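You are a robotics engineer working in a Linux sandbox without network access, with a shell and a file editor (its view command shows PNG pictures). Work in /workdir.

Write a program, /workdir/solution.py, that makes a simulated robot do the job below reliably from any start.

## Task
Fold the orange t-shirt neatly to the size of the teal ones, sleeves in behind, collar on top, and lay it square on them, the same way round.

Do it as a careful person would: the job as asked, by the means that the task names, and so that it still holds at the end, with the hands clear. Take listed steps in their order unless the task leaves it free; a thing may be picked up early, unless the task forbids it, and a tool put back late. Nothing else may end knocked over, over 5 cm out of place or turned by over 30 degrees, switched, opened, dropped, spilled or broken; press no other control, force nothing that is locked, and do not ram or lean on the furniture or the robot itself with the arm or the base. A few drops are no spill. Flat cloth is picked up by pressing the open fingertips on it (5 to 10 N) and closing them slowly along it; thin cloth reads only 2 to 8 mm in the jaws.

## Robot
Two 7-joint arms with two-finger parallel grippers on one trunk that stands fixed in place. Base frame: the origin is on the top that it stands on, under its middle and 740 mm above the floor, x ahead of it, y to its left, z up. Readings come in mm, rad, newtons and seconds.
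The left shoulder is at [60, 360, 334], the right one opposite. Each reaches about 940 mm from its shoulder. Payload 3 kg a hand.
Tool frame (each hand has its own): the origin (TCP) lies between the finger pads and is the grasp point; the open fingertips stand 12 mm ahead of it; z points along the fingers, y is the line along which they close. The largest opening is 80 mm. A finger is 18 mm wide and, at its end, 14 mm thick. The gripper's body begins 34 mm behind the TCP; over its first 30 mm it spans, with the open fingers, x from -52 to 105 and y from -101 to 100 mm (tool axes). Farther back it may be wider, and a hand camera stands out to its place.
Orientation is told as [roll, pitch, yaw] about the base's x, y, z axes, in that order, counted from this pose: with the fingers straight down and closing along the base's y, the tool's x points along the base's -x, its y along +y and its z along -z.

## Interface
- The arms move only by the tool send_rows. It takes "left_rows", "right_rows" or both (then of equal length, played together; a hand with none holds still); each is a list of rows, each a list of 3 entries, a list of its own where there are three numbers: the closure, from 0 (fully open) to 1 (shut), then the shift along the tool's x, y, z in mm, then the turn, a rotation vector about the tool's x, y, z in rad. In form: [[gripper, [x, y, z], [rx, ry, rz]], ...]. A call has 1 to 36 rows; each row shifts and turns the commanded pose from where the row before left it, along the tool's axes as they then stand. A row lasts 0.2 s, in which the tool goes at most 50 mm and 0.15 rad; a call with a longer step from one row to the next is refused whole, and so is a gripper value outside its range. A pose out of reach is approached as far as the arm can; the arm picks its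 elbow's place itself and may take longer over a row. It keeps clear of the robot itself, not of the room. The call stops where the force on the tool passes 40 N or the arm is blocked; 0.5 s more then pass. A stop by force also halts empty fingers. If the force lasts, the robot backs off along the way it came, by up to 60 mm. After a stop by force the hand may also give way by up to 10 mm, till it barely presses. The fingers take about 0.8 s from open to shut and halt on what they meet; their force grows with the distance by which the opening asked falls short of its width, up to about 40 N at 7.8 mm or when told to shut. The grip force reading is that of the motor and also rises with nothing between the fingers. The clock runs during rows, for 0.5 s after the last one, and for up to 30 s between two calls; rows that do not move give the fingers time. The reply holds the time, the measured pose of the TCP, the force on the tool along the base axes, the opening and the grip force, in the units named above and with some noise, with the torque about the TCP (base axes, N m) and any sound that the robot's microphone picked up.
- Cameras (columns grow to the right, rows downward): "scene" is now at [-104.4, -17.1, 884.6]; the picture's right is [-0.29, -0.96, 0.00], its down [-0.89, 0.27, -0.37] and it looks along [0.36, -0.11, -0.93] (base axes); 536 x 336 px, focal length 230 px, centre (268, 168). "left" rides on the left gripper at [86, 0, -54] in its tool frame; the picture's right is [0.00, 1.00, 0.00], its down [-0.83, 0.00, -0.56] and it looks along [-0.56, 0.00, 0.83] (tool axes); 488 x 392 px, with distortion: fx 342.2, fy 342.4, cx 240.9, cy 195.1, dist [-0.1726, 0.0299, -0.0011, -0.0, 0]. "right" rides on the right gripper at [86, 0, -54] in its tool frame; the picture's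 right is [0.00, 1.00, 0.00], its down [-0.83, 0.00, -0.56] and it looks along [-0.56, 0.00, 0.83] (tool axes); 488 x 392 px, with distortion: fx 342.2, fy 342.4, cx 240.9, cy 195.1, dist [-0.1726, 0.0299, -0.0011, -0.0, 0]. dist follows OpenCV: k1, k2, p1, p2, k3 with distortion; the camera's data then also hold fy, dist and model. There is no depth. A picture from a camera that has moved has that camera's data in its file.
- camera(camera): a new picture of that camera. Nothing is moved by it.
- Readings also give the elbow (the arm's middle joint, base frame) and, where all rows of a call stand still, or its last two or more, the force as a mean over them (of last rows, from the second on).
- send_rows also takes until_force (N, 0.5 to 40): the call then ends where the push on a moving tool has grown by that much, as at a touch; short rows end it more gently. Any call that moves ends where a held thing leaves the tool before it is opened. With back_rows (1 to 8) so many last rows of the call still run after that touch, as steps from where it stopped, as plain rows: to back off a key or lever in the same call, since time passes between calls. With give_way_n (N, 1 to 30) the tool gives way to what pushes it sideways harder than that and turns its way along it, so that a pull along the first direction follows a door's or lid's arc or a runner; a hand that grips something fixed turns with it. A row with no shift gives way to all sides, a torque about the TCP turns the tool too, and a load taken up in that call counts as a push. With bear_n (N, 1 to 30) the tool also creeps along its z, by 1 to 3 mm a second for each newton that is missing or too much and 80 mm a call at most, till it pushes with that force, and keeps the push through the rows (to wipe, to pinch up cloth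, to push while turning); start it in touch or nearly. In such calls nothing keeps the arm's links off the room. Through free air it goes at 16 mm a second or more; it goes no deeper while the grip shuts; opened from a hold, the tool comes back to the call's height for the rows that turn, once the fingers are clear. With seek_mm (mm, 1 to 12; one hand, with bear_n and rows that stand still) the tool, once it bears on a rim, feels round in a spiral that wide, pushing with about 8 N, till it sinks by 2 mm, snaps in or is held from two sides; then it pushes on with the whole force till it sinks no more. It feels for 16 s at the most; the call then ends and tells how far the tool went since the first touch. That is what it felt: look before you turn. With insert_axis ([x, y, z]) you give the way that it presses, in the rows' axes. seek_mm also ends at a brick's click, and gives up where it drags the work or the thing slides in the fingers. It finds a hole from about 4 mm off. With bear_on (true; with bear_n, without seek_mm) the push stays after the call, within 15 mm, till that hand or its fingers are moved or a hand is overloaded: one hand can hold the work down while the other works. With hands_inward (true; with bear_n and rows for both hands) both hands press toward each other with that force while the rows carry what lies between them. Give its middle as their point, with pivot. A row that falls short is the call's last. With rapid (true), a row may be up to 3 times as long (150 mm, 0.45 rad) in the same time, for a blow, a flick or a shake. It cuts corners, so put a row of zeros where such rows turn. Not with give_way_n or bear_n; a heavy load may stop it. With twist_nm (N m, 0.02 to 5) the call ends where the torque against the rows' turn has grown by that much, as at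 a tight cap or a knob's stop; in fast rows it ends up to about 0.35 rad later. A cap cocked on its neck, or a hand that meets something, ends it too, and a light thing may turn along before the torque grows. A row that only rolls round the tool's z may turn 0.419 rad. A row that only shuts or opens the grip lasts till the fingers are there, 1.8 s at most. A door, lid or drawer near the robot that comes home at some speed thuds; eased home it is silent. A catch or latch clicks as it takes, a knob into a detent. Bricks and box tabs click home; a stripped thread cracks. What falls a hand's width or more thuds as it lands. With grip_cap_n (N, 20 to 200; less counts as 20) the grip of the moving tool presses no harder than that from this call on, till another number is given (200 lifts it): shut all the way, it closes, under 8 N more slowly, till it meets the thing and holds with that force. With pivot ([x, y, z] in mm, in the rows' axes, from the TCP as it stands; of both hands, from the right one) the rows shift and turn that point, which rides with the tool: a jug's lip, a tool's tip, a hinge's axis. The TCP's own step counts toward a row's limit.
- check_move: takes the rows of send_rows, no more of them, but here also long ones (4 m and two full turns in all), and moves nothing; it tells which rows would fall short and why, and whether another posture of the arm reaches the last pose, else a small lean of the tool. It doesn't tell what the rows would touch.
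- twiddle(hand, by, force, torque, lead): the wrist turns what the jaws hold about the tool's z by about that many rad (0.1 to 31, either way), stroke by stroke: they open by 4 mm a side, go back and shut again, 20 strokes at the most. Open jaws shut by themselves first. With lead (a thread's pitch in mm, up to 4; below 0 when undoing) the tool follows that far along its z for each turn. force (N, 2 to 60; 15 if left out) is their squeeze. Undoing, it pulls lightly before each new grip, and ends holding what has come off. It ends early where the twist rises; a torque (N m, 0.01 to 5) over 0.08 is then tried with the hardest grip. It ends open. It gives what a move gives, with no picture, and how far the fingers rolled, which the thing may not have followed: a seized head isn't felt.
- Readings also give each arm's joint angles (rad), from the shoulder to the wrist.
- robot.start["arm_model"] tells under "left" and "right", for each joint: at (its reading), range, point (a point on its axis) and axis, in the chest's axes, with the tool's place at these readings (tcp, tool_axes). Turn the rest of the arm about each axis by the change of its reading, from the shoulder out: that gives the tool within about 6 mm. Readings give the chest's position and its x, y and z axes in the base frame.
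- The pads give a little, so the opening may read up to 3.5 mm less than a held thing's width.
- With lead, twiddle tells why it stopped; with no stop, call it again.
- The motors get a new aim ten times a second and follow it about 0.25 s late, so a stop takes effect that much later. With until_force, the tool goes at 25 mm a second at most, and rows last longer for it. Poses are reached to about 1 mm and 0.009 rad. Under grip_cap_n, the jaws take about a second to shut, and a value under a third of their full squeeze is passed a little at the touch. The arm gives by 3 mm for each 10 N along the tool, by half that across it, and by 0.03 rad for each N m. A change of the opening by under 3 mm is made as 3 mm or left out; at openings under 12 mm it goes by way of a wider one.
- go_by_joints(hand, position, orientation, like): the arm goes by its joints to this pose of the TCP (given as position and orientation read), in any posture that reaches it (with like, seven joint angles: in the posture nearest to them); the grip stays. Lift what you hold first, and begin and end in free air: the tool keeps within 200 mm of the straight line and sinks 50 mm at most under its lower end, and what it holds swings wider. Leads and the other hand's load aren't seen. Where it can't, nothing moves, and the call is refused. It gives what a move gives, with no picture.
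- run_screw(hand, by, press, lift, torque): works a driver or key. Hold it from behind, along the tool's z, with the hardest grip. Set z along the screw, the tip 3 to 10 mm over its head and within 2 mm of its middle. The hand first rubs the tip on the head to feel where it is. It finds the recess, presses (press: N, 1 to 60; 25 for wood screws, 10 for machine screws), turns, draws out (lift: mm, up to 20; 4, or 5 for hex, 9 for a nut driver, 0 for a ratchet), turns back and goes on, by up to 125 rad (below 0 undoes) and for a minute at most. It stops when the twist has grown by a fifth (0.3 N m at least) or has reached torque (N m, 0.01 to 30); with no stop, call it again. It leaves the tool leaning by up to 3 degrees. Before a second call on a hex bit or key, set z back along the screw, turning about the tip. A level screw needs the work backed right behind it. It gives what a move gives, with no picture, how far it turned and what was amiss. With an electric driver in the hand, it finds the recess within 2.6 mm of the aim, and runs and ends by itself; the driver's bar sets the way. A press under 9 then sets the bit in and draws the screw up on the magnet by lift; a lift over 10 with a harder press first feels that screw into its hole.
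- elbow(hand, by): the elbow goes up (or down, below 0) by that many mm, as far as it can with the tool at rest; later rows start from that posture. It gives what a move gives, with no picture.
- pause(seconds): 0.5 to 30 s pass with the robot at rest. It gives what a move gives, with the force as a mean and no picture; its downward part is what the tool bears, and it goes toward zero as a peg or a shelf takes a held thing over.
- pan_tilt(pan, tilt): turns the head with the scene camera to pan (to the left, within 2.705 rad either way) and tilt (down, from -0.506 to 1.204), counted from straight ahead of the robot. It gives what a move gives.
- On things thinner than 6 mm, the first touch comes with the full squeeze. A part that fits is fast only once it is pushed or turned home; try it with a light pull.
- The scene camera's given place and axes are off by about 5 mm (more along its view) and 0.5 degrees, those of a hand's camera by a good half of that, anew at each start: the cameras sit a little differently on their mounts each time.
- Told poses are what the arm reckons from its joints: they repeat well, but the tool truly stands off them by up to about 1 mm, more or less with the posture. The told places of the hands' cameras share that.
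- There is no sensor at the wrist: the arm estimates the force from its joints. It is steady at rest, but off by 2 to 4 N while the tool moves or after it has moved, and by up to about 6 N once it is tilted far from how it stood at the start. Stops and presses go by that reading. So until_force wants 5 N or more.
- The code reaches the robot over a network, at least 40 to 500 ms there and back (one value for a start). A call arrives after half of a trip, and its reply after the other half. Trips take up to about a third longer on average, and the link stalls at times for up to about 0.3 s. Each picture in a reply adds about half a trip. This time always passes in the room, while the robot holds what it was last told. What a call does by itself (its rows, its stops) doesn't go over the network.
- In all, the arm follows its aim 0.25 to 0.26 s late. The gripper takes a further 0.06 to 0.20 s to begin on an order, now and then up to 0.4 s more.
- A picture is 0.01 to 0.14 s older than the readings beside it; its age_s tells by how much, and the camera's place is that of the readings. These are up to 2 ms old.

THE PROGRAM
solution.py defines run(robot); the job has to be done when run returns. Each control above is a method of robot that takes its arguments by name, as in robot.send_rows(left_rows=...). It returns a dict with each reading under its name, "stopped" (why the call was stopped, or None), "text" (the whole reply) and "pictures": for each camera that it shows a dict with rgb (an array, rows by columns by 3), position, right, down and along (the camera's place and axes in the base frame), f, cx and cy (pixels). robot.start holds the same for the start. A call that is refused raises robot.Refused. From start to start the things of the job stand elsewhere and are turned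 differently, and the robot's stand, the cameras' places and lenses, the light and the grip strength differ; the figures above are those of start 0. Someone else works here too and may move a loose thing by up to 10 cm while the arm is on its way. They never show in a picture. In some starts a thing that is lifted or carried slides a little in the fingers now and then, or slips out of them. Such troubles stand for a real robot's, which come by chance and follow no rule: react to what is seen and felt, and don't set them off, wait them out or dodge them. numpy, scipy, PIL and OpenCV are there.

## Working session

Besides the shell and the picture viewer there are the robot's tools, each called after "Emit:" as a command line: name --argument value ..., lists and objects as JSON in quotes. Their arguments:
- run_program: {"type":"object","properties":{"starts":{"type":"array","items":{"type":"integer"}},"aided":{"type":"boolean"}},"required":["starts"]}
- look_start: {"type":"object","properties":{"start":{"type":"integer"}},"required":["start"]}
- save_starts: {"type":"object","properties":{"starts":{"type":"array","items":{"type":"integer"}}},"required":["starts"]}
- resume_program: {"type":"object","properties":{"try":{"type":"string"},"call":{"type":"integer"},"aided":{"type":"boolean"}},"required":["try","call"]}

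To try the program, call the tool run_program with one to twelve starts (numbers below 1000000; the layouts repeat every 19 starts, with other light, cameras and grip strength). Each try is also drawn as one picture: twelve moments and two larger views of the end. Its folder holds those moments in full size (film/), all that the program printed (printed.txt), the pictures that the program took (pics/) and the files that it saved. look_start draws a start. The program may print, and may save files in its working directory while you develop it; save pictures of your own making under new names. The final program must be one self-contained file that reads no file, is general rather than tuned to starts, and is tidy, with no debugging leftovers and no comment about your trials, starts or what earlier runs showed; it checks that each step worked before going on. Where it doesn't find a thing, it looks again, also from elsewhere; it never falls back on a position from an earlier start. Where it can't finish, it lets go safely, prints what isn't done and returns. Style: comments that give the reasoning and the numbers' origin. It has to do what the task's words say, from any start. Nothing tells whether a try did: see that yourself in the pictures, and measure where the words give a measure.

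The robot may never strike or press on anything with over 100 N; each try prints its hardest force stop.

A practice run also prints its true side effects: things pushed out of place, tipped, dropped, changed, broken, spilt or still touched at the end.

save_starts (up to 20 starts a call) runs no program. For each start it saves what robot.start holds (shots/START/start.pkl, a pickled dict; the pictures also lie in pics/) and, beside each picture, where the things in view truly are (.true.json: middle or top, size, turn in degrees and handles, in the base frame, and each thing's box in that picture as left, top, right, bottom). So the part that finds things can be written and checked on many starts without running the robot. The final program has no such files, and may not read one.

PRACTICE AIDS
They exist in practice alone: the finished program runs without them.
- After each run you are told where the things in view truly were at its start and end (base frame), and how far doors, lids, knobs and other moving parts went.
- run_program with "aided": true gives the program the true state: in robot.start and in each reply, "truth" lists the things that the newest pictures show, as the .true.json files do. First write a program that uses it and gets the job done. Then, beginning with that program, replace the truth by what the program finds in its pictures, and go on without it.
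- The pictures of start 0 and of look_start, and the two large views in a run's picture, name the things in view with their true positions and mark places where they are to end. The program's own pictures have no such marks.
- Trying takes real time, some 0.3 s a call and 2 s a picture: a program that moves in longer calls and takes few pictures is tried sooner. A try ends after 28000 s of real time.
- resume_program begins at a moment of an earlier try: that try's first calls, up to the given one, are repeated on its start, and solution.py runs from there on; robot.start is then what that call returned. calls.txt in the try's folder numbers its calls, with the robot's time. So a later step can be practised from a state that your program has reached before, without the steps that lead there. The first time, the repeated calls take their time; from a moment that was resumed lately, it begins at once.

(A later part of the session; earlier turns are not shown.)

Emit:
run_program --starts '[38,39,40,41,43,44,46,48,50,52,53,55]' --aided true

```text
start 38: the program ran to its end; ended at 138 s after 78 calls; force stops 1, the hardest at 40 N; side effects: tee pile is still touched; picture: runs/062_start38/film.png
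truly, at the start (base frame, mm): orange t-shirt middle [232.0, -69.0, 22.0], its own corners (two of the hem, then the upper outer ends) [[279.0, -39.0, 3.0], [229.0, -75.0, 2.0], [191.0, -12.0, 1.0], [291.0, -177.0, 2.0]], the middle of its top edge [191.0, -110.0, 2.0], 22% lying open; folded teal t-shirt middle [290.0, 264.0, 31.0], turned 88.0 degrees; folded teal t-shirt middle [280.0, 263.0, 10.0], turned 85.0 degrees
truly, at the end (base frame, mm): orange t-shirt middle [273.0, -65.0, 9.0], its own corners (two of the hem, then the upper outer ends) [[204.0, -223.0, 26.0], [222.0, 36.0, 26.0], [348.0, 157.0, 4.0], [348.0, -48.0, 15.0]], the middle of its top edge [441.0, -80.0, 2.0], 57% lying open; folded teal t-shirt middle [290.0, 264.0, 31.0], turned 88.0 degrees; folded teal t-shirt middle [280.0, 263.0, 10.0], turned 85.0 degrees

start 39: the program ran to its end; ended at 276 s after 160 calls; force stops 0; side effects: tee pile was pushed out of place; picture: runs/062_start39/film.png
truly, at the start (base frame, mm): orange t-shirt middle [226.0, 44.0, 22.0], its own corners (two of the hem, then the upper outer ends) [[281.0, 49.0, 3.0], [220.0, 40.0, 2.0], [216.0, 114.0, 1.0], [228.0, -79.0, 2.0]], the middle of its top edge [171.0, 27.0, 2.0], 22% lying open; folded teal t-shirt middle [289.0, 472.0, 31.0], turned 93.0 degrees; folded teal t-shirt middle [278.0, 466.0, 10.0], turned 91.0 degrees
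truly, at the end (base frame, mm): orange t-shirt middle [268.0, -103.0, 15.0], its own corners (two of the hem, then the upper outer ends) [[207.0, -153.0, 30.0], [217.0, -54.0, 18.0], [336.0, -122.0, 27.0], [372.0, -157.0, 17.0]], the middle of its top edge [430.0, -95.0, 2.0], 37% lying open; folded teal t-shirt middle [396.0, 124.0, 31.0], turned 80.0 degrees; folded teal t-shirt middle [391.0, 128.0, 10.0], turned 79.0 degrees

start 40: the program ran to its end; ended at 270 s after 138 calls; force stops 1, the hardest at 40 N; side effects: tee pile was pushed out of place; picture: runs/062_start40/film.png
truly, at the start (base frame, mm): orange t-shirt middle [295.0, 92.0, 22.0], its own corners (two of the hem, then the upper outer ends) [[345.0, 116.0, 3.0], [291.0, 86.0, 2.0], [262.0, 154.0, 1.0], [341.0, -22.0, 2.0]], the middle of its top edge [250.0, 57.0, 2.0], 22% lying open; folded teal t-shirt middle [292.0, 431.0, 31.0], turned 91.0 degrees; folded teal t-shirt middle [282.0, 426.0, 10.0], turned 89.0 degrees
truly, at the end (base frame, mm): orange t-shirt middle [275.0, -87.0, 15.0], its own corners (two of the hem, then the upper outer ends) [[203.0, -160.0, 42.0], [219.0, -41.0, 28.0], [352.0, -110.0, 38.0], [367.0, -69.0, 9.0]], the middle of its top edge [436.0, -79.0, 2.0], 38% lying open; folded teal t-shirt middle [290.0, 159.0, 31.0], turned 92.0 degrees; folded teal t-shirt middle [279.0, 153.0, 10.0], turned 91.0 degrees

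start 41: the program ran to its end; ended at 446 s after 215 calls; force stops 4, the hardest at 40 N; side effects: none; picture: runs/062_start41/film.png
truly, at the start (base frame, mm): orange t-shirt middle [256.0, -8.0, 22.0], its own corners (two of the hem, then the upper outer ends) [[302.0, 23.0, 3.0], [253.0, -15.0, 2.0], [213.0, 48.0, 1.0], [318.0, -115.0, 2.0]], the middle of its top edge [216.0, -50.0, 2.0], 22% lying open; folded teal t-shirt middle [282.0, 493.0, 31.0], turned 60.0 degrees; folded teal t-shirt middle [273.0, 490.0, 10.0], turned 57.0 degrees
truly, at the end (base frame, mm): orange t-shirt middle [267.0, 514.0, 51.0], its own corners (two of the hem, then the upper outer ends) [[238.0, 487.0, 52.0], [231.0, 563.0, 48.0], [208.0, 534.0, 43.0], [182.0, 459.0, 43.0]], the middle of its top edge [186.0, 579.0, 2.0], 30% lying open; folded teal t-shirt middle [294.0, 496.0, 31.0], turned 62.0 degrees; folded teal t-shirt middle [287.0, 494.0, 10.0], turned 61.0 degrees

start 43: the program ran to its end; ended at 405 s after 209 calls; force stops 0; side effects: none; picture: runs/062_start43/film.png
truly, at the start (base frame, mm): orange t-shirt middle [210.0, 5.0, 22.0], its own corners (two of the hem, then the upper outer ends) [[263.0, 24.0, 3.0], [206.0, 0.0, 2.0], [184.0, 70.0, 1.0], [243.0, -113.0, 2.0]], the middle of its top edge [161.0, -25.0, 2.0], 22% lying open
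truly, at the end (base frame, mm): orange t-shirt middle [335.0, 313.0, 53.0], its own corners (two of the hem, then the upper outer ends) [[300.0, 323.0, 50.0], [266.0, 340.0, 49.0], [306.0, 291.0, 52.0], [246.0, 287.0, 45.0]], the middle of its top edge [217.0, 297.0, 26.0], 30% lying open; folded teal t-shirt middle [353.0, 325.0, 31.0], turned 97.0 degrees

start 44: the program ran to its end; ended at 324 s after 174 calls; force stops 0; side effects: none; picture: runs/062_start44/film.png
truly, at the start (base frame, mm): orange t-shirt middle [199.0, 16.0, 22.0], its own corners (two of the hem, then the upper outer ends) [[239.0, 54.0, 3.0], [197.0, 9.0, 2.0], [148.0, 64.0, 1.0], [278.0, -79.0, 2.0]], the middle of its top edge [167.0, -32.0, 2.0], 22% lying open; folded teal t-shirt middle [290.0, 408.0, 31.0], turned 101.0 degrees; folded teal t-shirt middle [279.0, 396.0, 10.0], turned 98.0 degrees
truly, at the end (base frame, mm): orange t-shirt middle [284.0, 399.0, 46.0], its own corners (two of the hem, then the upper outer ends) [[255.0, 296.0, 10.0], [237.0, 408.0, 51.0], [240.0, 446.0, 51.0], [244.0, 402.0, 50.0]], the middle of its top edge [171.0, 397.0, 2.0], 32% lying open; folded teal t-shirt middle [306.0, 417.0, 31.0], turned 97.0 degrees

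start 46: the program ran to its end; ended at 470 s after 224 calls; force stops 0; side effects: none; picture: runs/062_start46/film.png
truly, at the start (base frame, mm): orange t-shirt middle [316.0, 21.0, 22.0], its own corners (two of the hem, then the upper outer ends) [[367.0, 43.0, 3.0], [311.0, 16.0, 2.0], [285.0, 84.0, 1.0], [356.0, -95.0, 2.0]], the middle of its top edge [269.0, -12.0, 2.0], 22% lying open; folded teal t-shirt middle [276.0, 472.0, 31.0], turned 82.0 degrees; folded teal t-shirt middle [267.0, 476.0, 10.0], turned 79.0 degrees
truly, at the end (base frame, mm): orange t-shirt middle [320.0, 510.0, 57.0], its own corners (two of the hem, then the upper outer ends) [[335.0, 447.0, 47.0], [204.0, 514.0, 49.0], [292.0, 489.0, 69.0], [281.0, 476.0, 60.0]], the middle of its top edge [230.0, 421.0, 43.0], 27% lying open; folded teal t-shirt middle [278.0, 476.0, 31.0], turned 88.0 degrees; folded teal t-shirt middle [269.0, 475.0, 10.0], turned 82.0 degrees

start 48: the program ran to its end; ended at 352 s after 186 calls; force stops 3, the hardest at 40 N; side effects: none; picture: runs/062_start48/film.png
truly, at the start (base frame, mm): orange t-shirt middle [193.0, 124.0, 22.0], its own corners (two of the hem, then the upper outer ends) [[230.0, 165.0, 3.0], [192.0, 117.0, 2.0], [138.0, 167.0, 1.0], [280.0, 37.0, 1.0]], the middle of its top edge [166.0, 73.0, 2.0], 21% lying open; folded teal t-shirt middle [274.0, 495.0, 31.0], turned 87.0 degrees; folded teal t-shirt middle [264.0, 495.0, 10.0], turned 84.0 degrees
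truly, at the end (base frame, mm): orange t-shirt middle [275.0, 486.0, 51.0], its own corners (two of the hem, then the upper outer ends) [[223.0, 438.0, 45.0], [212.0, 575.0, 47.0], [294.0, 527.0, 48.0], [213.0, 448.0, 46.0]], the middle of its top edge [152.0, 495.0, 4.0], 33% lying open; folded teal t-shirt middle [291.0, 493.0, 31.0], turned 89.0 degrees

start 50: the program ran to its end; ended at 482 s after 228 calls; force stops 1, the hardest at 40 N; side effects: tee pile was pushed out of place; picture: runs/062_start50/film.png
truly, at the start (base frame, mm): orange t-shirt middle [198.0, -156.0, 22.0], its own corners (two of the hem, then the upper outer ends) [[245.0, -126.0, 3.0], [195.0, -162.0, 2.0], [157.0, -99.0, 1.0], [257.0, -264.0, 2.0]], the middle of its top edge [157.0, -197.0, 2.0], 22% lying open
truly, at the end (base frame, mm): orange t-shirt middle [188.0, 136.0, 48.0], its own corners (two of the hem, then the upper outer ends) [[57.0, 55.0, 27.0], [131.0, 175.0, 53.0], [170.0, 144.0, 47.0], [162.0, 122.0, 48.0]], the middle of its top edge [90.0, 202.0, 40.0], 33% lying open; folded teal t-shirt middle [190.0, 98.0, 31.0], turned 57.0 degrees; folded teal t-shirt middle [188.0, 106.0, 10.0], turned 59.0 degrees

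start 52: the program ran to its end; ended at 375 s after 176 calls; force stops 3, the hardest at 40 N; side effects: tee pile was pushed out of place; kite tee is still touched; picture: runs/062_start52/film.png
truly, at the start (base frame, mm): orange t-shirt middle [107.0, 114.0, 22.0], its own corners (two of the hem, then the upper outer ends) [[154.0, 144.0, 3.0], [104.0, 108.0, 2.0], [66.0, 171.0, 1.0], [166.0, 6.0, 2.0]], the middle of its top edge [66.0, 73.0, 2.0], 22% lying open; folded teal t-shirt middle [81.0, 586.0, 31.0], turned 71.0 degrees; folded teal t-shirt middle [71.0, 583.0, 10.0], turned 68.0 degrees
truly, at the end (base frame, mm): orange t-shirt middle [202.0, 521.0, 58.0], its own corners (two of the hem, then the upper outer ends) [[177.0, 441.0, 47.0], [130.0, 625.0, 53.0], [172.0, 522.0, 48.0], [162.0, 507.0, 76.0]], the middle of its top edge [75.0, 502.0, 43.0], 29% lying open; folded teal t-shirt middle [194.0, 511.0, 31.0], turned 74.0 degrees; folded teal t-shirt middle [189.0, 512.0, 10.0], turned 73.0 degrees

start 53: the program ran to its end; ended at 169 s after 96 calls; force stops 0; side effects: none; picture: runs/062_start53/film.png
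truly, at the start (base frame, mm): orange t-shirt middle [202.0, 158.0, 22.0], its own corners (two of the hem, then the upper outer ends) [[257.0, 167.0, 3.0], [197.0, 154.0, 2.0], [187.0, 227.0, 1.0], [213.0, 36.0, 2.0]], the middle of its top edge [148.0, 137.0, 2.0], 22% lying open; folded teal t-shirt middle [167.0, 544.0, 31.0], turned 82.0 degrees
truly, at the end (base frame, mm): orange t-shirt middle [191.0, -50.0, 17.0], its own corners (two of the hem, then the upper outer ends) [[165.0, -93.0, 44.0], [161.0, -29.0, 36.0], [222.0, -64.0, 23.0], [249.0, -92.0, 27.0]], the middle of its top edge [332.0, -47.0, 2.0], 33% lying open; folded teal t-shirt middle [167.0, 544.0, 31.0], turned 82.0 degrees; folded teal t-shirt middle [157.0, 548.0, 10.0], turned 80.0 degrees; laundry pod tub middle [-230.0, 780.0, 58.0], turned 94.0 degrees

start 55: the program ran to its end; ended at 391 s after 214 calls; force stops 3, the hardest at 40 N; side effects: tee pile was pushed out of place; picture: runs/062_start55/film.png
truly, at the start (base frame, mm): orange t-shirt middle [272.0, 190.0, 22.0], its own corners (two of the hem, then the upper outer ends) [[325.0, 208.0, 3.0], [268.0, 185.0, 2.0], [247.0, 256.0, 1.0], [303.0, 71.0, 2.0]], the middle of its top edge [223.0, 161.0, 2.0], 22% lying open; folded teal t-shirt middle [242.0, 575.0, 31.0], turned 89.0 degrees; folded teal t-shirt middle [232.0, 573.0, 10.0], turned 87.0 degrees
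truly, at the end (base frame, mm): orange t-shirt middle [304.0, 572.0, 54.0], its own corners (two of the hem, then the upper outer ends) [[263.0, 578.0, 46.0], [244.0, 605.0, 45.0], [277.0, 558.0, 62.0], [213.0, 560.0, 44.0]], the middle of its top edge [187.0, 609.0, 19.0], 29% lying open; folded teal t-shirt middle [323.0, 572.0, 31.0], turned 81.0 degrees; folded teal t-shirt middle [315.0, 577.0, 10.0], turned 81.0 degrees
```

```bash
cd /workdir; for s in 38 39 40 41 43 44 46 48 50 52 53 55; do echo "=== $s"; grep -E "^(edge|wedge|collar|sleeve|crease|strip|pile|route|lower|edges|TROUBLE|REFUSED|CANT|==)|stopped" runs/062_start$s/log.txt | sed -E 's/\(None, None\)//; s/([0-9]\.[0-9]{2})[0-9]+/\1/g; s/ +/ /g' | cut -c1-200; done > /tmp/l.txt; head -150 /tmp/l.txt
```

```text
=== 38
edge 498.0 True -100.0 [293.24 261.34 ]
wedge [ 325.97 -137.14] [0.93 0.36] [237.80 84.94] -0.25
== flat
collar [451.42 -79.26] 0.05 0.83 
sleeve -1 241.80 [ 353.47 -327.38]
crease -1 [94.63 95.47]
crease -1 [94.03 90.01]
collar [451.44 -79.26] 0.05 1.23 
sleeve 1 244.37 [323.70 157.88]
send t=138.1 r=891 r [325 145 41] F2 g39.8 u69 q[ 1.1 0.5 0. 2.1 -0. 0.5 1. ] stopped in row 3 (right hand): the force on the tool passed its limit at 40 N (the reading
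TROUBLE stopped in row 3 (right hand): the force on the tool passed its limit at 40 N (the readings are from after the stop); the commanded pose is now the measured one
=== 39
edge 491.0 True -100.0 [291.26 470.65]
wedge [ 333.06 -135.59] [0.98 0.14] [288.55 76.19] -0.25
== flat
collar [436.64 -98.49 ] -0.01 2.51 
sleeve -1 182.08 [ 320.99 -278.29]
crease -1 [115.17 110.83]
crease -1 [97.12 90.96]
collar [438.57 -98.49 ] -0.01 2.17 
sleeve 1 240.24 [329.36 143.99]
crease 1 [96.27 99.47]
crease 1 [95.05 90.48]
collar [438.35 -96.49 ] 1.11e-16 1.50 
strip -111.50 96.49
== sleeves
pile [2.91e+02 4.70e+02 5.00e-02] goal [429. 113.51 0. ] 213.0 177.0
route 992 [('left', 3, 0.45, 350, [283.59, 120.56, -0.1]), ('right', 0, 0.45, 146, [429.0, 113.51, -0.0])]
pile [ 2.74e+02 1.27e+02 -6.00e-02] goal [429. 113.51 0. ] 213.0 177.0
route 399 [('right', 0, 0.45, 155, [429.3, 119.34, -0.04])]
REFUSED go_by_joints right [115. 114. 131.] it found no way there; nothing moved
REFUSED go_by_joints right [115. 114. 131.] it found no way there; nothing moved
pile [ 2.74e+02 1.27e+02 -6.00e-02] goal [429. 113.51 0. ] 213.0 177.0
route 541 [('left', 0, 0.45, 155, [429.28, 122.65, -0.0])]
pile [ 4.31e+02 1.17e+02 -1.60e-01] goal [429. 113.51 0. ] 213.0 176.0
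route 513 [('left', 2, 0.3, 40, [391.92, 123.63, -0.16]), ('right', 0, 0.45, 38, [429.64, 119.84, -0.04])]
pile [ 3.96e+02 1.22e+02 -1.50e-01] goal [429. 113.51 0. ] 213.0 176.0
route 272 [('right', 0, 0.45, 33, [429.59, 119.75, -0.04])]
pile [ 4.32e+02 1.15e+02 -1.90e-01] goal [429. 113.51 0. ] 213.0 176.0
route 549 [('left', 2, 0.3, 40, [393.17, 123.26, -0.19]), ('right', 0, 0.45, 37, [429.64, 119.0, -0.04])]
pile [ 3.97e+02 1.23e+02 -1.70e-01] goal [429. 113.51 0. ] 213.0 176.0
route 303 [('right', 0, 0.45, 33, [429.68, 119.79, -0.04])]
pile [ 4.32e+02 1.15e+02 -1.80e-01] goal [429. 113.51 0. ] 213.0 176.0
route 541 [('left', 2, 0.3, 40, [393.53, 123.15, -0.18]), ('right', 0, 0.45, 36, [429.63, 119.07, -0.04])]
pile [ 3.97e+02 1.23e+02 -1.70e-01] goal [429. 113.51 0. ] 213.0 176.0
route 298 [('right', 0, 0.45, 32, [429.69, 120.0, -0.04])]
pile [ 4.33e+02 1.16e+02 -1.80e-01] goal [429. 113.51 0. ] 213.0 176.0
route 538 [('left', 2, 0.3, 40, [394.07, 123.25, -0.18]), ('right', 0, 0.45, 36, [429.64, 119.3, -0.04])]
TROUBLE the pile can't be slid into place
=== 40
edge 496.0 True -100.0 [294.21 429.22]
wedge [ 332.09 -138.99] [0.97 0.22 ] [278.49 86.15] -0.25
== flat
collar [446.28 -77.49] 0.03 0.79 
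sleeve -1 208.11 [ 342.41 -289.93]
crease -1 [101.44 100.66]
crease -1 [100.24 90.65]
collar [445.98 -77.49] 0.03 0.95 
sleeve 1 244.95 [323.24 162.74]
crease 1 [98.80 98.36]
crease 1 [94.28 90.85]
collar [446.12 -77.49] 0.03 1.09 
strip -102.71 100.44
== sleeves
pile [2.94e+02 4.29e+02 2.00e-02] goal [434. 152.5 0. ] 217.0 179.0
route 982 [('left', 3, 0.45, 277, [297.32, 152.5, -0.0]), ('right', 0, 0.45, 137, [434.0, 152.5, -0.0])]
send t=174.2 r=953 l [314 563 5] F0 g80.0 u82 q[-0.5 0.3 -0.2 2.6 0.8 0.6 -3. ] stopped in row 4 (left hand): the force on the tool passed its limit at 40 N (the readings
pile [2.94e+02 4.29e+02 2.00e-02] goal [434. 152.5 0. ] 217.0 179.0
route 981 [('left', 3, 0.45, 277, [297.43, 152.5, -0.0]), ('right', 0, 0.45, 137, [434.0, 152.5, -0.0])]
pile [2.91e+02 1.58e+02 5.00e-02] goal [434. 152.5 0. ] 217.0 180.0
route 387 [('right', 0, 0.45, 143, [433.78, 161.92, -0.0])]
REFUSED go_by_joints right [134. 132. 131.] it found no way there; nothing moved
REFUSED go_by_joints right [134. 132. 131.] it found no way there; nothing moved
pile [2.91e+02 1.58e+02 5.00e-02] goal [434. 152.5 0. ] 217.0 180.0
route 582 [('left', 0, 0.45, 143, [433.78, 161.92, -0.0])]
CANT left hand would fall short: row 4 (row 4: joint 4 at its end (1 is at the shoulder); short by 7.0 mm and 0.07 rad; another posture of the arm reaches the last pose)
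CANT left hand would fall short: row 4 (row 4: joint 4 at its end (1 is at the shoulder); short by 7.0 mm and 0.07 rad; another posture of the arm reaches the last pose)
pile [2.91e+02 1.58e+02 5.00e-02] goal [434. 152.5 0. ] 217.0 180.0
route 742 [('left', 3, 0.45, 6, [291.31, 152.5, -0.0]), ('right', 0, 0.45, 143, [434.0, 152.5, -0.0])]
pile [2.91e+02 1.58e+02 5.00e-02] goal [434. 152.5 0. ] 217.0 180.0
route 387 [('right', 0, 0.45, 143, [433.77, 161.94, -0.0])]
REFUSED go_by_joints right [134. 132. 131.] it found no way there; nothing moved
REFUSED go_by_joints right [134. 132. 131.] it found no way there; nothing moved
pile [2.91e+02 1.58e+02 5.00e-02] goal [434. 152.5 0. ] 217.0 180.0
route 581 [('left', 0, 0.45, 143, [433.77, 161.94, -0.0])]
CANT left hand would fall short: row 4 (row 4: joint 4 at its end (1 is at the shoulder); short by 7.0 mm and 0.07 rad; another posture of the arm reaches the last pose)
CANT left hand would fall short: row 4 (row 4: joint 4 at its end (1 is at the shoulder); short by 7.0 mm and 0.07 rad; another posture of the arm reaches the last pose)
pile [2.91e+02 1.58e+02 5.00e-02] goal [434. 152.5 0. ] 217.0 180.0
route 747 [('left', 3, 0.45, 6, [291.27, 152.5, -0.0]), ('right', 0, 0.45, 143, [434.0, 152.5, -0.0])]
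pile [2.91e+02 1.57e+02 4.00e-02] goal [434. 152.5 0. ] 217.0 180.0
route 387 [('right', 0, 0.45, 143, [433.81, 161.18, -0.0])]
REFUSED go_by_joints right [134. 132. 131.] it found no way there; nothing moved
REFUSED go_by_joints right [134. 132. 131.] it found no way there; nothing moved
pile [2.91e+02 1.57e+02 4.00e-02] goal [434. 152.5 0. ] 217.0 180.0
route 581 [('left', 0, 0.45, 143, [433.81, 161.18, -0.0])]
CANT left hand would fall short: row 4 (row 4: joint 4 at its end (1 is at the shoulder); short by 7.0 mm and 0.07 rad; another posture of the arm reaches the last pose)
CANT left hand would fall short: row 4 (row 4: joint 4 at its end (1 is at the shoulder); short by 7.0 mm and 0.07 rad; another posture of the arm reaches the last pose)
TROUBLE the pile can't be slid into place
=== 41
edge 492.0 True -100.0 [283.44 494.95]
wedge [ 343.25 -134.51] [0.95 0.30] [265.30 96.51] -0.25
== flat
collar [432.53 -91.14] 0.01 1.69 
sleeve -1 181.35 [ 322.37 -274.74]
crease -1 [109.68 107.27]
crease -1 [97.68 91.22]
collar [434.02 -91.14] 0.01 1.28 
sleeve 1 240.08 [315.17 146.60]
crease 1 [104.51 102.29 ]
crease 1 [94.76 90.34]
collar [434.15 -91.14] 0.01 1.31 
strip -101.17 99.60
== sleeves
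pile [283.45 494.96 -0.52] goal [430. 170.85 0. ] 216.0 178.0
route 1253 [('left', 0, 0.45, 160, [421.94, 414.83, -0.52]), ('left', 3, 0.3, 253, [365.68, 168.42, 0.08]), ('right', 0, 0.45, 64, [430.0, 170.85, -0.0])]
pile [ 4.30e+02 4.25e+02 -3.00e-01] goal [430. 170.85 0. ] 216.0 178.0
route 681 [('left', 3, 0.45, 125, [420.53, 300.76, 0.15]), ('left', 3, 0.45, 130, [430.0, 170.85, -0.0])]
pile [4.27e+02 3.12e+02 2.10e-01] goal [430. 170.85 0. ] 216.0 179.0
route 557 [('left', 2, 0.45, 13, [415.09, 309.55, 0.21]), ('left', 3, 0.45, 139, [430.0, 170.85, -0.0])]
pile [4.22e+02 3.11e+02 2.30e-01] goal [430. 170.85 0. ] 215.0 179.0
route 347 [('left', 3, 0.45, 140, [435.84, 171.4, -0.04])]
pile [4.36e+02 1.80e+02 1.00e-02] goal [430. 170.85 0. ] 216.0 178.0
== beside
collar [433.96 -91.14] 0.01 1.33 
lower half 33.97 [-68.28 83.70]
REFUSED go_by_joints right [548. 180. 410.] it found no way there; nothing moved
edges [ 53. -17. 25. 5.] 
== folded
pile [4.36e+02 1.80e+02 1.00e-02] goal [283.45 494.96 -0.52] 216.0 178.0
route 876 [('left', 1, 0.45, 275, [433.3, 455.7, 0.01]), ('left', 2, 0.45, 155, [283.45, 494.96, -0.52])]
send t=324.2 r=1949 l [435 312 5] F0 g80.0 u87 q[ 0.7 0.4 -0.4 2.6 -0.7 0.4 -0.6] stopped in row 21 (left hand): the force on the tool passed its limit at 40 N (the reading
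pile [ 4.08e+02 4.24e+02 -1.10e-01] goal [283.45 494.96 -0.52] 263.0 200.0
route 599 [('left', 1, 0.45, 28, [411.98, 452.46, -0.11]), ('left', 2, 0.45, 135, [283.45, 494.96, -0.52])]
send t=334.8 r=1963 l [394 292 4] F0 g80.0 u100 q[-0.1 0.4 0.4 2.7 -1.2 0.6 -0.2] stopped in row 4 (left hand): the force on the tool passed its limit at 40 N (the readings
pile [ 4.08e+02 4.24e+02 -1.10e-01] goal [283.45 494.96 -0.52] 264.0 201.0
route 599 [('left', 1, 0.45, 28, [411.89, 452.69, -0.11]), ('left', 2, 0.45, 135, [283.45, 494.96, -0.52])]
send t=345.4 r=1976 l [394 292 5] F3 g80.0 u99 q[-0.1 0.4 0.3 2.7 -1.2 0.6 -0.2] stopped in row 4 (left hand): the force on the tool passed its limit at 40 N (the readings
pile [ 4.08e+02 4.24e+02 -1.20e-01] goal [283.45 494.96 -0.52] 264.0 201.0
route 599 [('left', 1, 0.45, 28, [412.14, 452.32, -0.12]), ('left', 2, 0.45, 136, [283.45, 494.96, -0.52])]
pile [ 4.17e+02 4.61e+02 -2.30e-01] goal [283.45 494.96 -0.52] 265.0 200.0
route 571 [('left', 2, 0.45, 134, [292.54, 510.68, -0.52]), ('left', 3, 0.45, 18, [283.45, 494.96, -0.52])]
pile [273.35 516.94 -0.58] goal [283.45 494.96 -0.52] 266.0 202.0
route 508 [('left', 0, 0.45, 20, [290.21, 505.96, -0.58]), ('left', 3, 0.45, 13, [283.45, 494.96, -0.52])]
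pile [282.14 511.15 -0.57] goal [283.45 494.96 -0.52] 249.0 202.0
route 493 [('left', 0, 0.45, 10, [290.18, 505.96, -0.57]), ('left', 3, 0.45, 13, [283.45, 494.96, -0.52])]
send t=395.6 r=2081 l [166 612 4] F0 g80.0 u50 q[-0.8 0.3 -0.4 2.8 1.3 0.6 -3.1] stopped in row 4 (left hand): the force on the tool passed its limit at 40 N (the readings
pile [282.18 511.6 -0.57] goal [283.45 494.96 -0.52] 249.0 202.0
route 491 [('left', 0, 0.45, 10, [290.39, 506.31, -0.57]), ('left', 3, 0.45, 13, [283.45, 494.96, -0.52])]
pile [282.3 510.99 -0.57] goal [283.45 494.96 -0.52] 248.0 202.0
```

```bash
cd /workdir; ls; ls src; wc -l src/*.py; ls tries 2>/dev/null | tail -20
```

```text
__pycache__
dev
pics
runs
shots
solution.py
src
src_old1
src_old2
src_old3
src_old4
src_old5
start0
a_base.py
b_see.py
c_arms.py
core.py
d_spread.py
e_fold.py
f_slide.py
g_main.py
mk.sh
t1.py
t2.py
t3.py
t4.py
t5.py
t6.py
t7.py
t8.py
t9.py
z_dev.py
   125 src/a_base.py
   222 src/b_see.py
   179 src/c_arms.py
  1250 src/core.py
   337 src/d_spread.py
   178 src/e_fold.py
   191 src/f_slide.py
    18 src/g_main.py
    12 src/t1.py
     8 src/t2.py
    22 src/t3.py
    21 src/t4.py
    24 src/t5.py
    27 src/t6.py
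    17 src/t7.py
    11 src/t8.py
    39 src/t9.py
    29 src/z_dev.py
  2710 total
```

```bash
cd /workdir/src; cat a_base.py b_see.py
```

```text
import cv2
import numpy as np
from scipy import ndimage
from scipy.spatial.transform import Rotation

# Lengths are in mm and angles in rad, in the base frame. A hand's place is
# that of its fingertips, which stand 12 mm ahead of the TCP.
SIDE = {"left": 1, "right": -1}
SHOULDER = {"left": np.array([60.0, 360.0]), "right": np.array([60.0, -360.0])}
TIP = 12.0
DOWN = np.diag([-1.0, 1.0, -1.0])  # tool axes with the fingers straight down
CAMERA_OUT = -np.pi / 2           # times SIDE: the yaw in the middle of the wrist's range


class Trouble(Exception):
    """A step did not give what the next one needs."""


class Missed(Trouble):
    """A pinch failed before anything was lifted, so the step can begin anew."""


# ---------------------------------------------------------------- geometry

def vec(*values):
    return np.array(values, float)


def norm(v):
    return float(np.linalg.norm(v))


def unit(v):
    return np.asarray(v, float) / max(norm(v), 1e-9)


def heading(v):
    return float(np.arctan2(v[1], v[0]))


def way(angle):
    return vec(np.cos(angle), np.sin(angle))


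def left_of(v):
    return vec(-v[1], v[0])


def wrap(angle):
    return (angle + np.pi) % (2 * np.pi) - np.pi


def other(hand):
    return "right" if hand == "left" else "left"


def tool_axes(roll=0.0, pitch=0.0, yaw=0.0):
    return Rotation.from_euler("xyz", [roll, pitch, yaw]).as_matrix() @ DOWN


def lean(toward, angle):
    """The turn that tips the wrist over the fingertips toward a direction."""
    return Rotation.from_rotvec(angle * vec(*left_of(toward), 0)).as_matrix()


def posture(hand, tip, axes):
    """Joint angles with the elbow up, for a wrist that leans in the arm's plane.

    From the arm model: the last joints lie 219 mm behind the fingertips and
    88 mm aside; upper arm and forearm span 326.6 and 392.8 mm, and their
    offsets at the elbow add 0.255 and 0.467 rad.
    """
    wrist = vec(*tip) - 219 * axes[:, 2] - [*SHOULDER[hand], 334]
    swing = heading(wrist)
    tilt = np.arctan2(-axes[:2, 2] @ way(swing), -axes[2, 2])
    out, up = norm(wrist[:2]) - 88 * np.cos(tilt), wrist[2] + 88 * np.sin(tilt)
    upper, fore, span = 326.6, 392.8, np.hypot(out, up)

    def corner(a, b, opposite):
        return np.arccos(np.clip((a * a + b * b - opposite ** 2) / (2 * a * b), -1, 1))

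    q4 = np.pi + 0.467 - corner(upper, fore, span)
    q2 = np.pi / 2 - np.arctan2(up, out) - corner(upper, span, fore) - 0.255
    yaw = heading(-(lean(way(swing), -tilt) @ axes)[:, 0])
    q7 = wrap(SIDE[hand] * (yaw - swing) + np.pi / 4) - np.pi / 4
    return [float(q) for q in (-SIDE[hand] * swing, q2, 0, q4, 0, np.pi - q2 - q4 + tilt, q7)]


def eased(hand, tip, axes, toward=None, least=0.0):
    """Lean the wrist away from the shoulder till the elbow (stop: 3.04) and the wrist (stop: -0.4) have room."""
    if toward is None:
        toward = unit(vec(*tip[:2]) - SHOULDER[hand])
    for angle in np.arange(least, 0.8, 0.03):
        leaning = lean(toward, angle) @ axes
        joints = posture(hand, tip, leaning)
        if joints[3] < 2.92 and joints[5] > -0.15:
            break
    return leaning


def nearest_x(y):
    """The least x for a low hand at this y, leaning by 0.6 rad.

    The wrist, then 124 mm beyond the fingertips, has to stay 290 mm from the
    shoulder; nearer than 115 mm the gripper's body would meet the head's mast.
    """
    return max(115.0, 60 + np.sqrt(max(290 ** 2 - (360 - abs(y)) ** 2, 0)) - 124)


def trail(height, length):
    """How far behind the hands the end of a dragged cloth lies.

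    The hanging part is a catenary, held taut by the friction (0.3) of the part
    that lies.
    """
    lying = np.linspace(1, length, 400)
    a = 0.3 * lying
    i = np.argmin(abs(lying + np.sqrt(height ** 2 + 2 * a * height) - length))
    return lying[i] + a[i] * np.arccosh(1 + height / a[i])


def height_for(distance, length):
    return min(range(40, int(length), 5), key=lambda z: abs(trail(z, length) - distance))


# ------------------------------------------------------------------ seeing

CELL = 2.0                   # mm a cell in the views from above
CORNER = vec(-240.0, -800.0)  # base x, y of cell 0, 0; rows run along x
CELLS = (500, 830)


def project(picture, points):
    """Pixels of base-frame points; far outside the picture where it can't see them."""
    rays = points - np.asarray(picture["position"])
    depth = rays @ np.asarray(picture["along"])
    x, y = (rays @ np.asarray(picture[k]) / np.maximum(depth, 1e-3) for k in ("right", "down"))
    r2 = np.minimum(x * x + y * y, 99)
    if "dist" in picture:
        k1, k2, p1, p2, k3 = picture["dist"]
        k = 1 + r2 * (k1 + r2 * (k2 + r2 * k3))
        x, y = (x * k + 2 * p1 * x * y + p2 * (r2 + 2 * x * x),
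                y * k + 2 * p2 * x * y + p1 * (r2 + 2 * y * y))
    pixels = np.stack([picture["cx"] + picture["f"] * x,
                       picture["cy"] + picture.get("fy", picture["f"]) * y], -1)
    pixels[(depth < 1) | (r2 > (1.3 if "dist" in picture else 9))] = -1e4
    return pixels.astype(np.float32)


def sample(picture, places, height):
    """Colours of a 2-D array of x, y places at a height; black where unseen."""
    points = np.concatenate([places, np.full(places.shape[:-1] + (1,), float(height))], -1)
    pixels = project(picture, points)
    return cv2.remap(picture["rgb"], pixels[..., 0], pixels[..., 1], cv2.INTER_LINEAR).astype(np.float32)


def disc(radius):
    size = 2 * int(round(radius / CELL)) + 1
    return cv2.getStructuringElement(cv2.MORPH_ELLIPSE, (size, size))


def morph(mask, operation, radius):
    return cv2.morphologyEx(mask.astype(np.uint8), operation, disc(radius)) > 0


def places_of(mask):
    return CORNER + CELL * np.argwhere(mask)


def at(grid, places):
    cells = np.rint((np.asarray(places) - CORNER) / CELL).astype(int)
    cells = np.clip(cells, 0, np.array(CELLS) - 1)
    return grid[cells[..., 0], cells[..., 1]]


PLACES = CORNER + CELL * np.moveaxis(np.indices(CELLS), 0, -1)


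class Patch:
    """The largest piece of a mask, with its holes (a print, a shadow) filled."""

    def __init__(self, mask):
        labels, count = ndimage.label(morph(morph(mask, cv2.MORPH_OPEN, 2), cv2.MORPH_CLOSE, 3))
        self.area = 0.0
        self.mask = np.zeros(CELLS, bool)
        if not count:
            return
        self.mask = ndimage.binary_fill_holes(labels == 1 + np.argmax(np.bincount(labels.ravel())[1:]))
        self.points = places_of(self.mask)
        self.area = len(self.points) * CELL ** 2
        self.middle = self.points.mean(0)
        rings, _ = cv2.findContours(self.mask.astype(np.uint8), cv2.RETR_EXTERNAL, cv2.CHAIN_APPROX_NONE)
        ring = CORNER + CELL * max(rings, key=len)[:, 0, ::-1]
        if np.sum(ring[:, 0] * np.roll(ring[:, 1], -1) - ring[:, 1] * np.roll(ring[:, 0], -1)) < 0:
            ring = ring[::-1]
        ring = ndimage.gaussian_filter1d(ring, 1.0, axis=0, mode="wrap")
        ring = np.vstack([ring, ring[:1]])
        run = np.r_[0, np.cumsum(np.linalg.norm(np.diff(ring, axis=0), axis=1))]
        even = np.arange(0, run[-1], CELL)
        self.outline = np.stack([np.interp(even, run, c) for c in ring.T], -1)  # anticlockwise

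    def extreme(self, direction):
        return self.outline[np.argmax(self.outline @ direction)]

    def inward(self, place, radius=45):
        """From a place on the outline toward the cloth around it."""
        near = self.points[np.linalg.norm(self.points - place, axis=1) < radius]
        return unit(near.mean(0) - place)

    def corners(self, least=0.8):
        """Indices into the outline where it turns outward sharply, over 24 mm each way."""
        before = self.outline - np.roll(self.outline, 12, 0)
        after = np.roll(self.outline, -12, 0) - self.outline
        bend = wrap(np.arctan2(after[:, 1], after[:, 0]) - np.arctan2(before[:, 1], before[:, 0]))
        peak = ndimage.maximum_filter1d(bend, 21, mode="wrap")
        return np.flatnonzero((bend == peak) & (bend > least))


class Box:
    """The rectangle round a folded shirt; `top` points to its collar end.

    It is set by the way that most of the outline runs. Without a guess for
    `top`, that is the short side with the notch and the sloping shoulders.
    """

    def __init__(self, patch, guess=None):
        along = np.roll(patch.outline, -5, 0) - np.roll(patch.outline, 5, 0)
        runs = np.exp(4j * np.arctan2(along[:, 1], along[:, 0]))
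        mean = runs.mean()
        for _ in range(3):
            mean = runs[abs(np.angle(runs / mean)) < 1.0].mean()
        sides = [way(np.angle(mean) / 4 + k * np.pi / 2) for k in range(4)]

        def notched(top):
            reach = patch.points @ top
            return np.ptp(reach) - np.count_nonzero(reach > reach.max() - 20) / 10

        self.top = max(sides, key=notched if guess is None else lambda top: top @ guess)
        self.side = -left_of(self.top)
        ends = np.percentile(patch.points @ self.top, [0.2, 99.8])
        flanks = np.percentile(patch.points @ self.side, [0.5, 99.5])
        self.length, self.width = np.ptp(ends) + CELL, np.ptp(flanks) + CELL
        self.middle = ends.mean() * self.top + flanks.mean() * self.side
        self.fill = patch.area / (self.length * self.width)

    def corners(self):
        return np.array([self.middle + i * self.length / 2 * self.top + j * self.width / 2 * self.side
                         for i, j in ((1, 1), (1, -1), (-1, -1), (-1, 1))])

    def outside(self, place):
        """How far a place lies outside the rectangle (below 0: inside)."""
        offset = np.asarray(place) - self.middle
        return np.maximum(abs(offset @ self.top) - self.length / 2, abs(offset @ self.side) - self.width / 2)


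class View:
    """A picture laid flat at one height and sorted by colour.

    Ratios of the channels hardly change with the light. In logs of red to green
    and green to blue, the table has about 0.15, 0.1, the floor 0.3, 0.2, the
    orange cloth 0.65, 0.6 and the teal cloth -0.4, 0.
    """

    def __init__(self, picture, height=3.0):
        self.picture = picture
        self.rgb = sample(picture, PLACES, height)
        self.seen = morph(self.rgb.max(-1) > 0, cv2.MORPH_ERODE, 4)
        red, green, blue = np.moveaxis(np.log(cv2.GaussianBlur(self.rgb, (0, 0), 0.6) + 4), -1, 0)
        self.warmth = red - blue
        self.light = green
        self.orange = self.seen & (red - green > 0.42) & (self.warmth > 0.8)
        self.teal = self.seen & (red - green < -0.14) & (green - blue > -0.15)
        self.blue = self.seen & (self.warmth < -0.15) & (green - blue < -0.15)

    def kite(self, cloth):
        """The print on the chest: its place, and the way to the hem if its tail shows.

        The kite's two blue panes have about 900 mm2; its thin white tail
        runs from 45 to 75 mm below their middle.
        """
        hull = np.zeros(CELLS, np.uint8)
        cv2.fillConvexPoly(hull, cv2.convexHull(np.argwhere(cloth.mask)[:, ::-1].astype(np.int32)), 1)
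        blue = places_of(morph(self.blue & (hull > 0), cv2.MORPH_OPEN, 2))
        if len(blue) < 25:
            return None, None
        middle = blue.mean(0)
        distance = np.linalg.norm(PLACES - middle, axis=-1)
        pale = cv2.morphologyEx(-self.warmth, cv2.MORPH_TOPHAT, disc(6)) > 0.2
        tail = places_of(pale & morph(cloth.mask, cv2.MORPH_ERODE, 4) & (distance > 44) & (distance < 85))
        return middle, unit(tail.mean(0) - middle) if len(tail) > 8 else None

    def far_edge(self):
        """Where the table ends ahead, and whether it ends in free air.

        The robot stands square to the table, so the edge is a step that most of
        a row shows: to the warmer floor, or else to the shade at a wall's foot.
        """
        x = PLACES[:, 0, 0]
        plain = (self.seen & ~morph(self.orange | self.teal, cv2.MORPH_DILATE, 8)
                 & (abs(PLACES[..., 1]) < 330) & (PLACES[..., 0] > 230))
        both = plain[:-6] & plain[6:]
        rows = np.flatnonzero(both.sum(1) > 80)

        def step(grid):
            return np.array([np.median((grid[r + 6] - grid[r])[both[r]]) for r in rows])

        warmer, darker = step(self.warmth), -step(self.light)
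        free = warmer.max() > 0.1
        rise = warmer if free else darker
        strong = np.flatnonzero(rise > 0.6 * rise.max())
        return float(np.mean(x[rows[strong[strong < strong[0] + 8]] + 3])), bool(free)


def stitching(view, cloth):
    """How plainly a line of stitches runs 9 to 24 mm inside each point of the outline.

    Cuffs and the hem have one, folds do not. The darkness of the line against
    its two sides is averaged over 44 mm of the outline.
    """
    along = np.roll(cloth.outline, -5, 0) - np.roll(cloth.outline, 5, 0)
    along /= np.linalg.norm(along, axis=1, keepdims=True) + 1e-9
    depths = np.arange(5.0, 29.0)
    inside = cloth.outline[:, None] + depths[None, :, None] * (along @ [[0, 1], [-1, 0]])[:, None]
    red = np.log(sample(view.picture, inside, 3)[..., 0] + 4)
    line = np.minimum(red[:, :-8], red[:, 8:]) - red[:, 4:-4]
    line = ndimage.maximum_filter1d(np.clip(line, -0.1, 0.12), 3, axis=1)
    return ndimage.uniform_filter1d(line, 22, axis=0, mode="wrap").max(1)


def collar(cloth, near_y):
    """The middle between the collar's peaks on a flat shirt, its turn, and the misfit.

    The profile is the flat shirt's: peaks 52 mm from the middle, the neck 13 mm
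    and the shoulder seams, 125 mm out, 38 mm below them.
    """
    far = np.where(cloth.mask, PLACES[..., 0], -999).max(0)
    across = np.arange(-84.0, 85.0, CELL)
    profile = -np.interp(abs(across), [0, 20, 38, 51, 62, 125], [13, 12, 7, 0, 12, 38])
    fits = []
    for y in np.arange(near_y - 30, near_y + 31, CELL):
        seen = np.interp(y + across, PLACES[0, :, 1], far) - profile
        for slope in np.arange(-0.24, 0.25, 0.02):
            x = np.median(seen - slope * across)
            fits.append((np.minimum(abs(seen - slope * across - x), 25).mean(), x, y, slope))
    misfit, x, y, slope = min(fits)
    return vec(x, y), -np.arctan(slope), misfit
```

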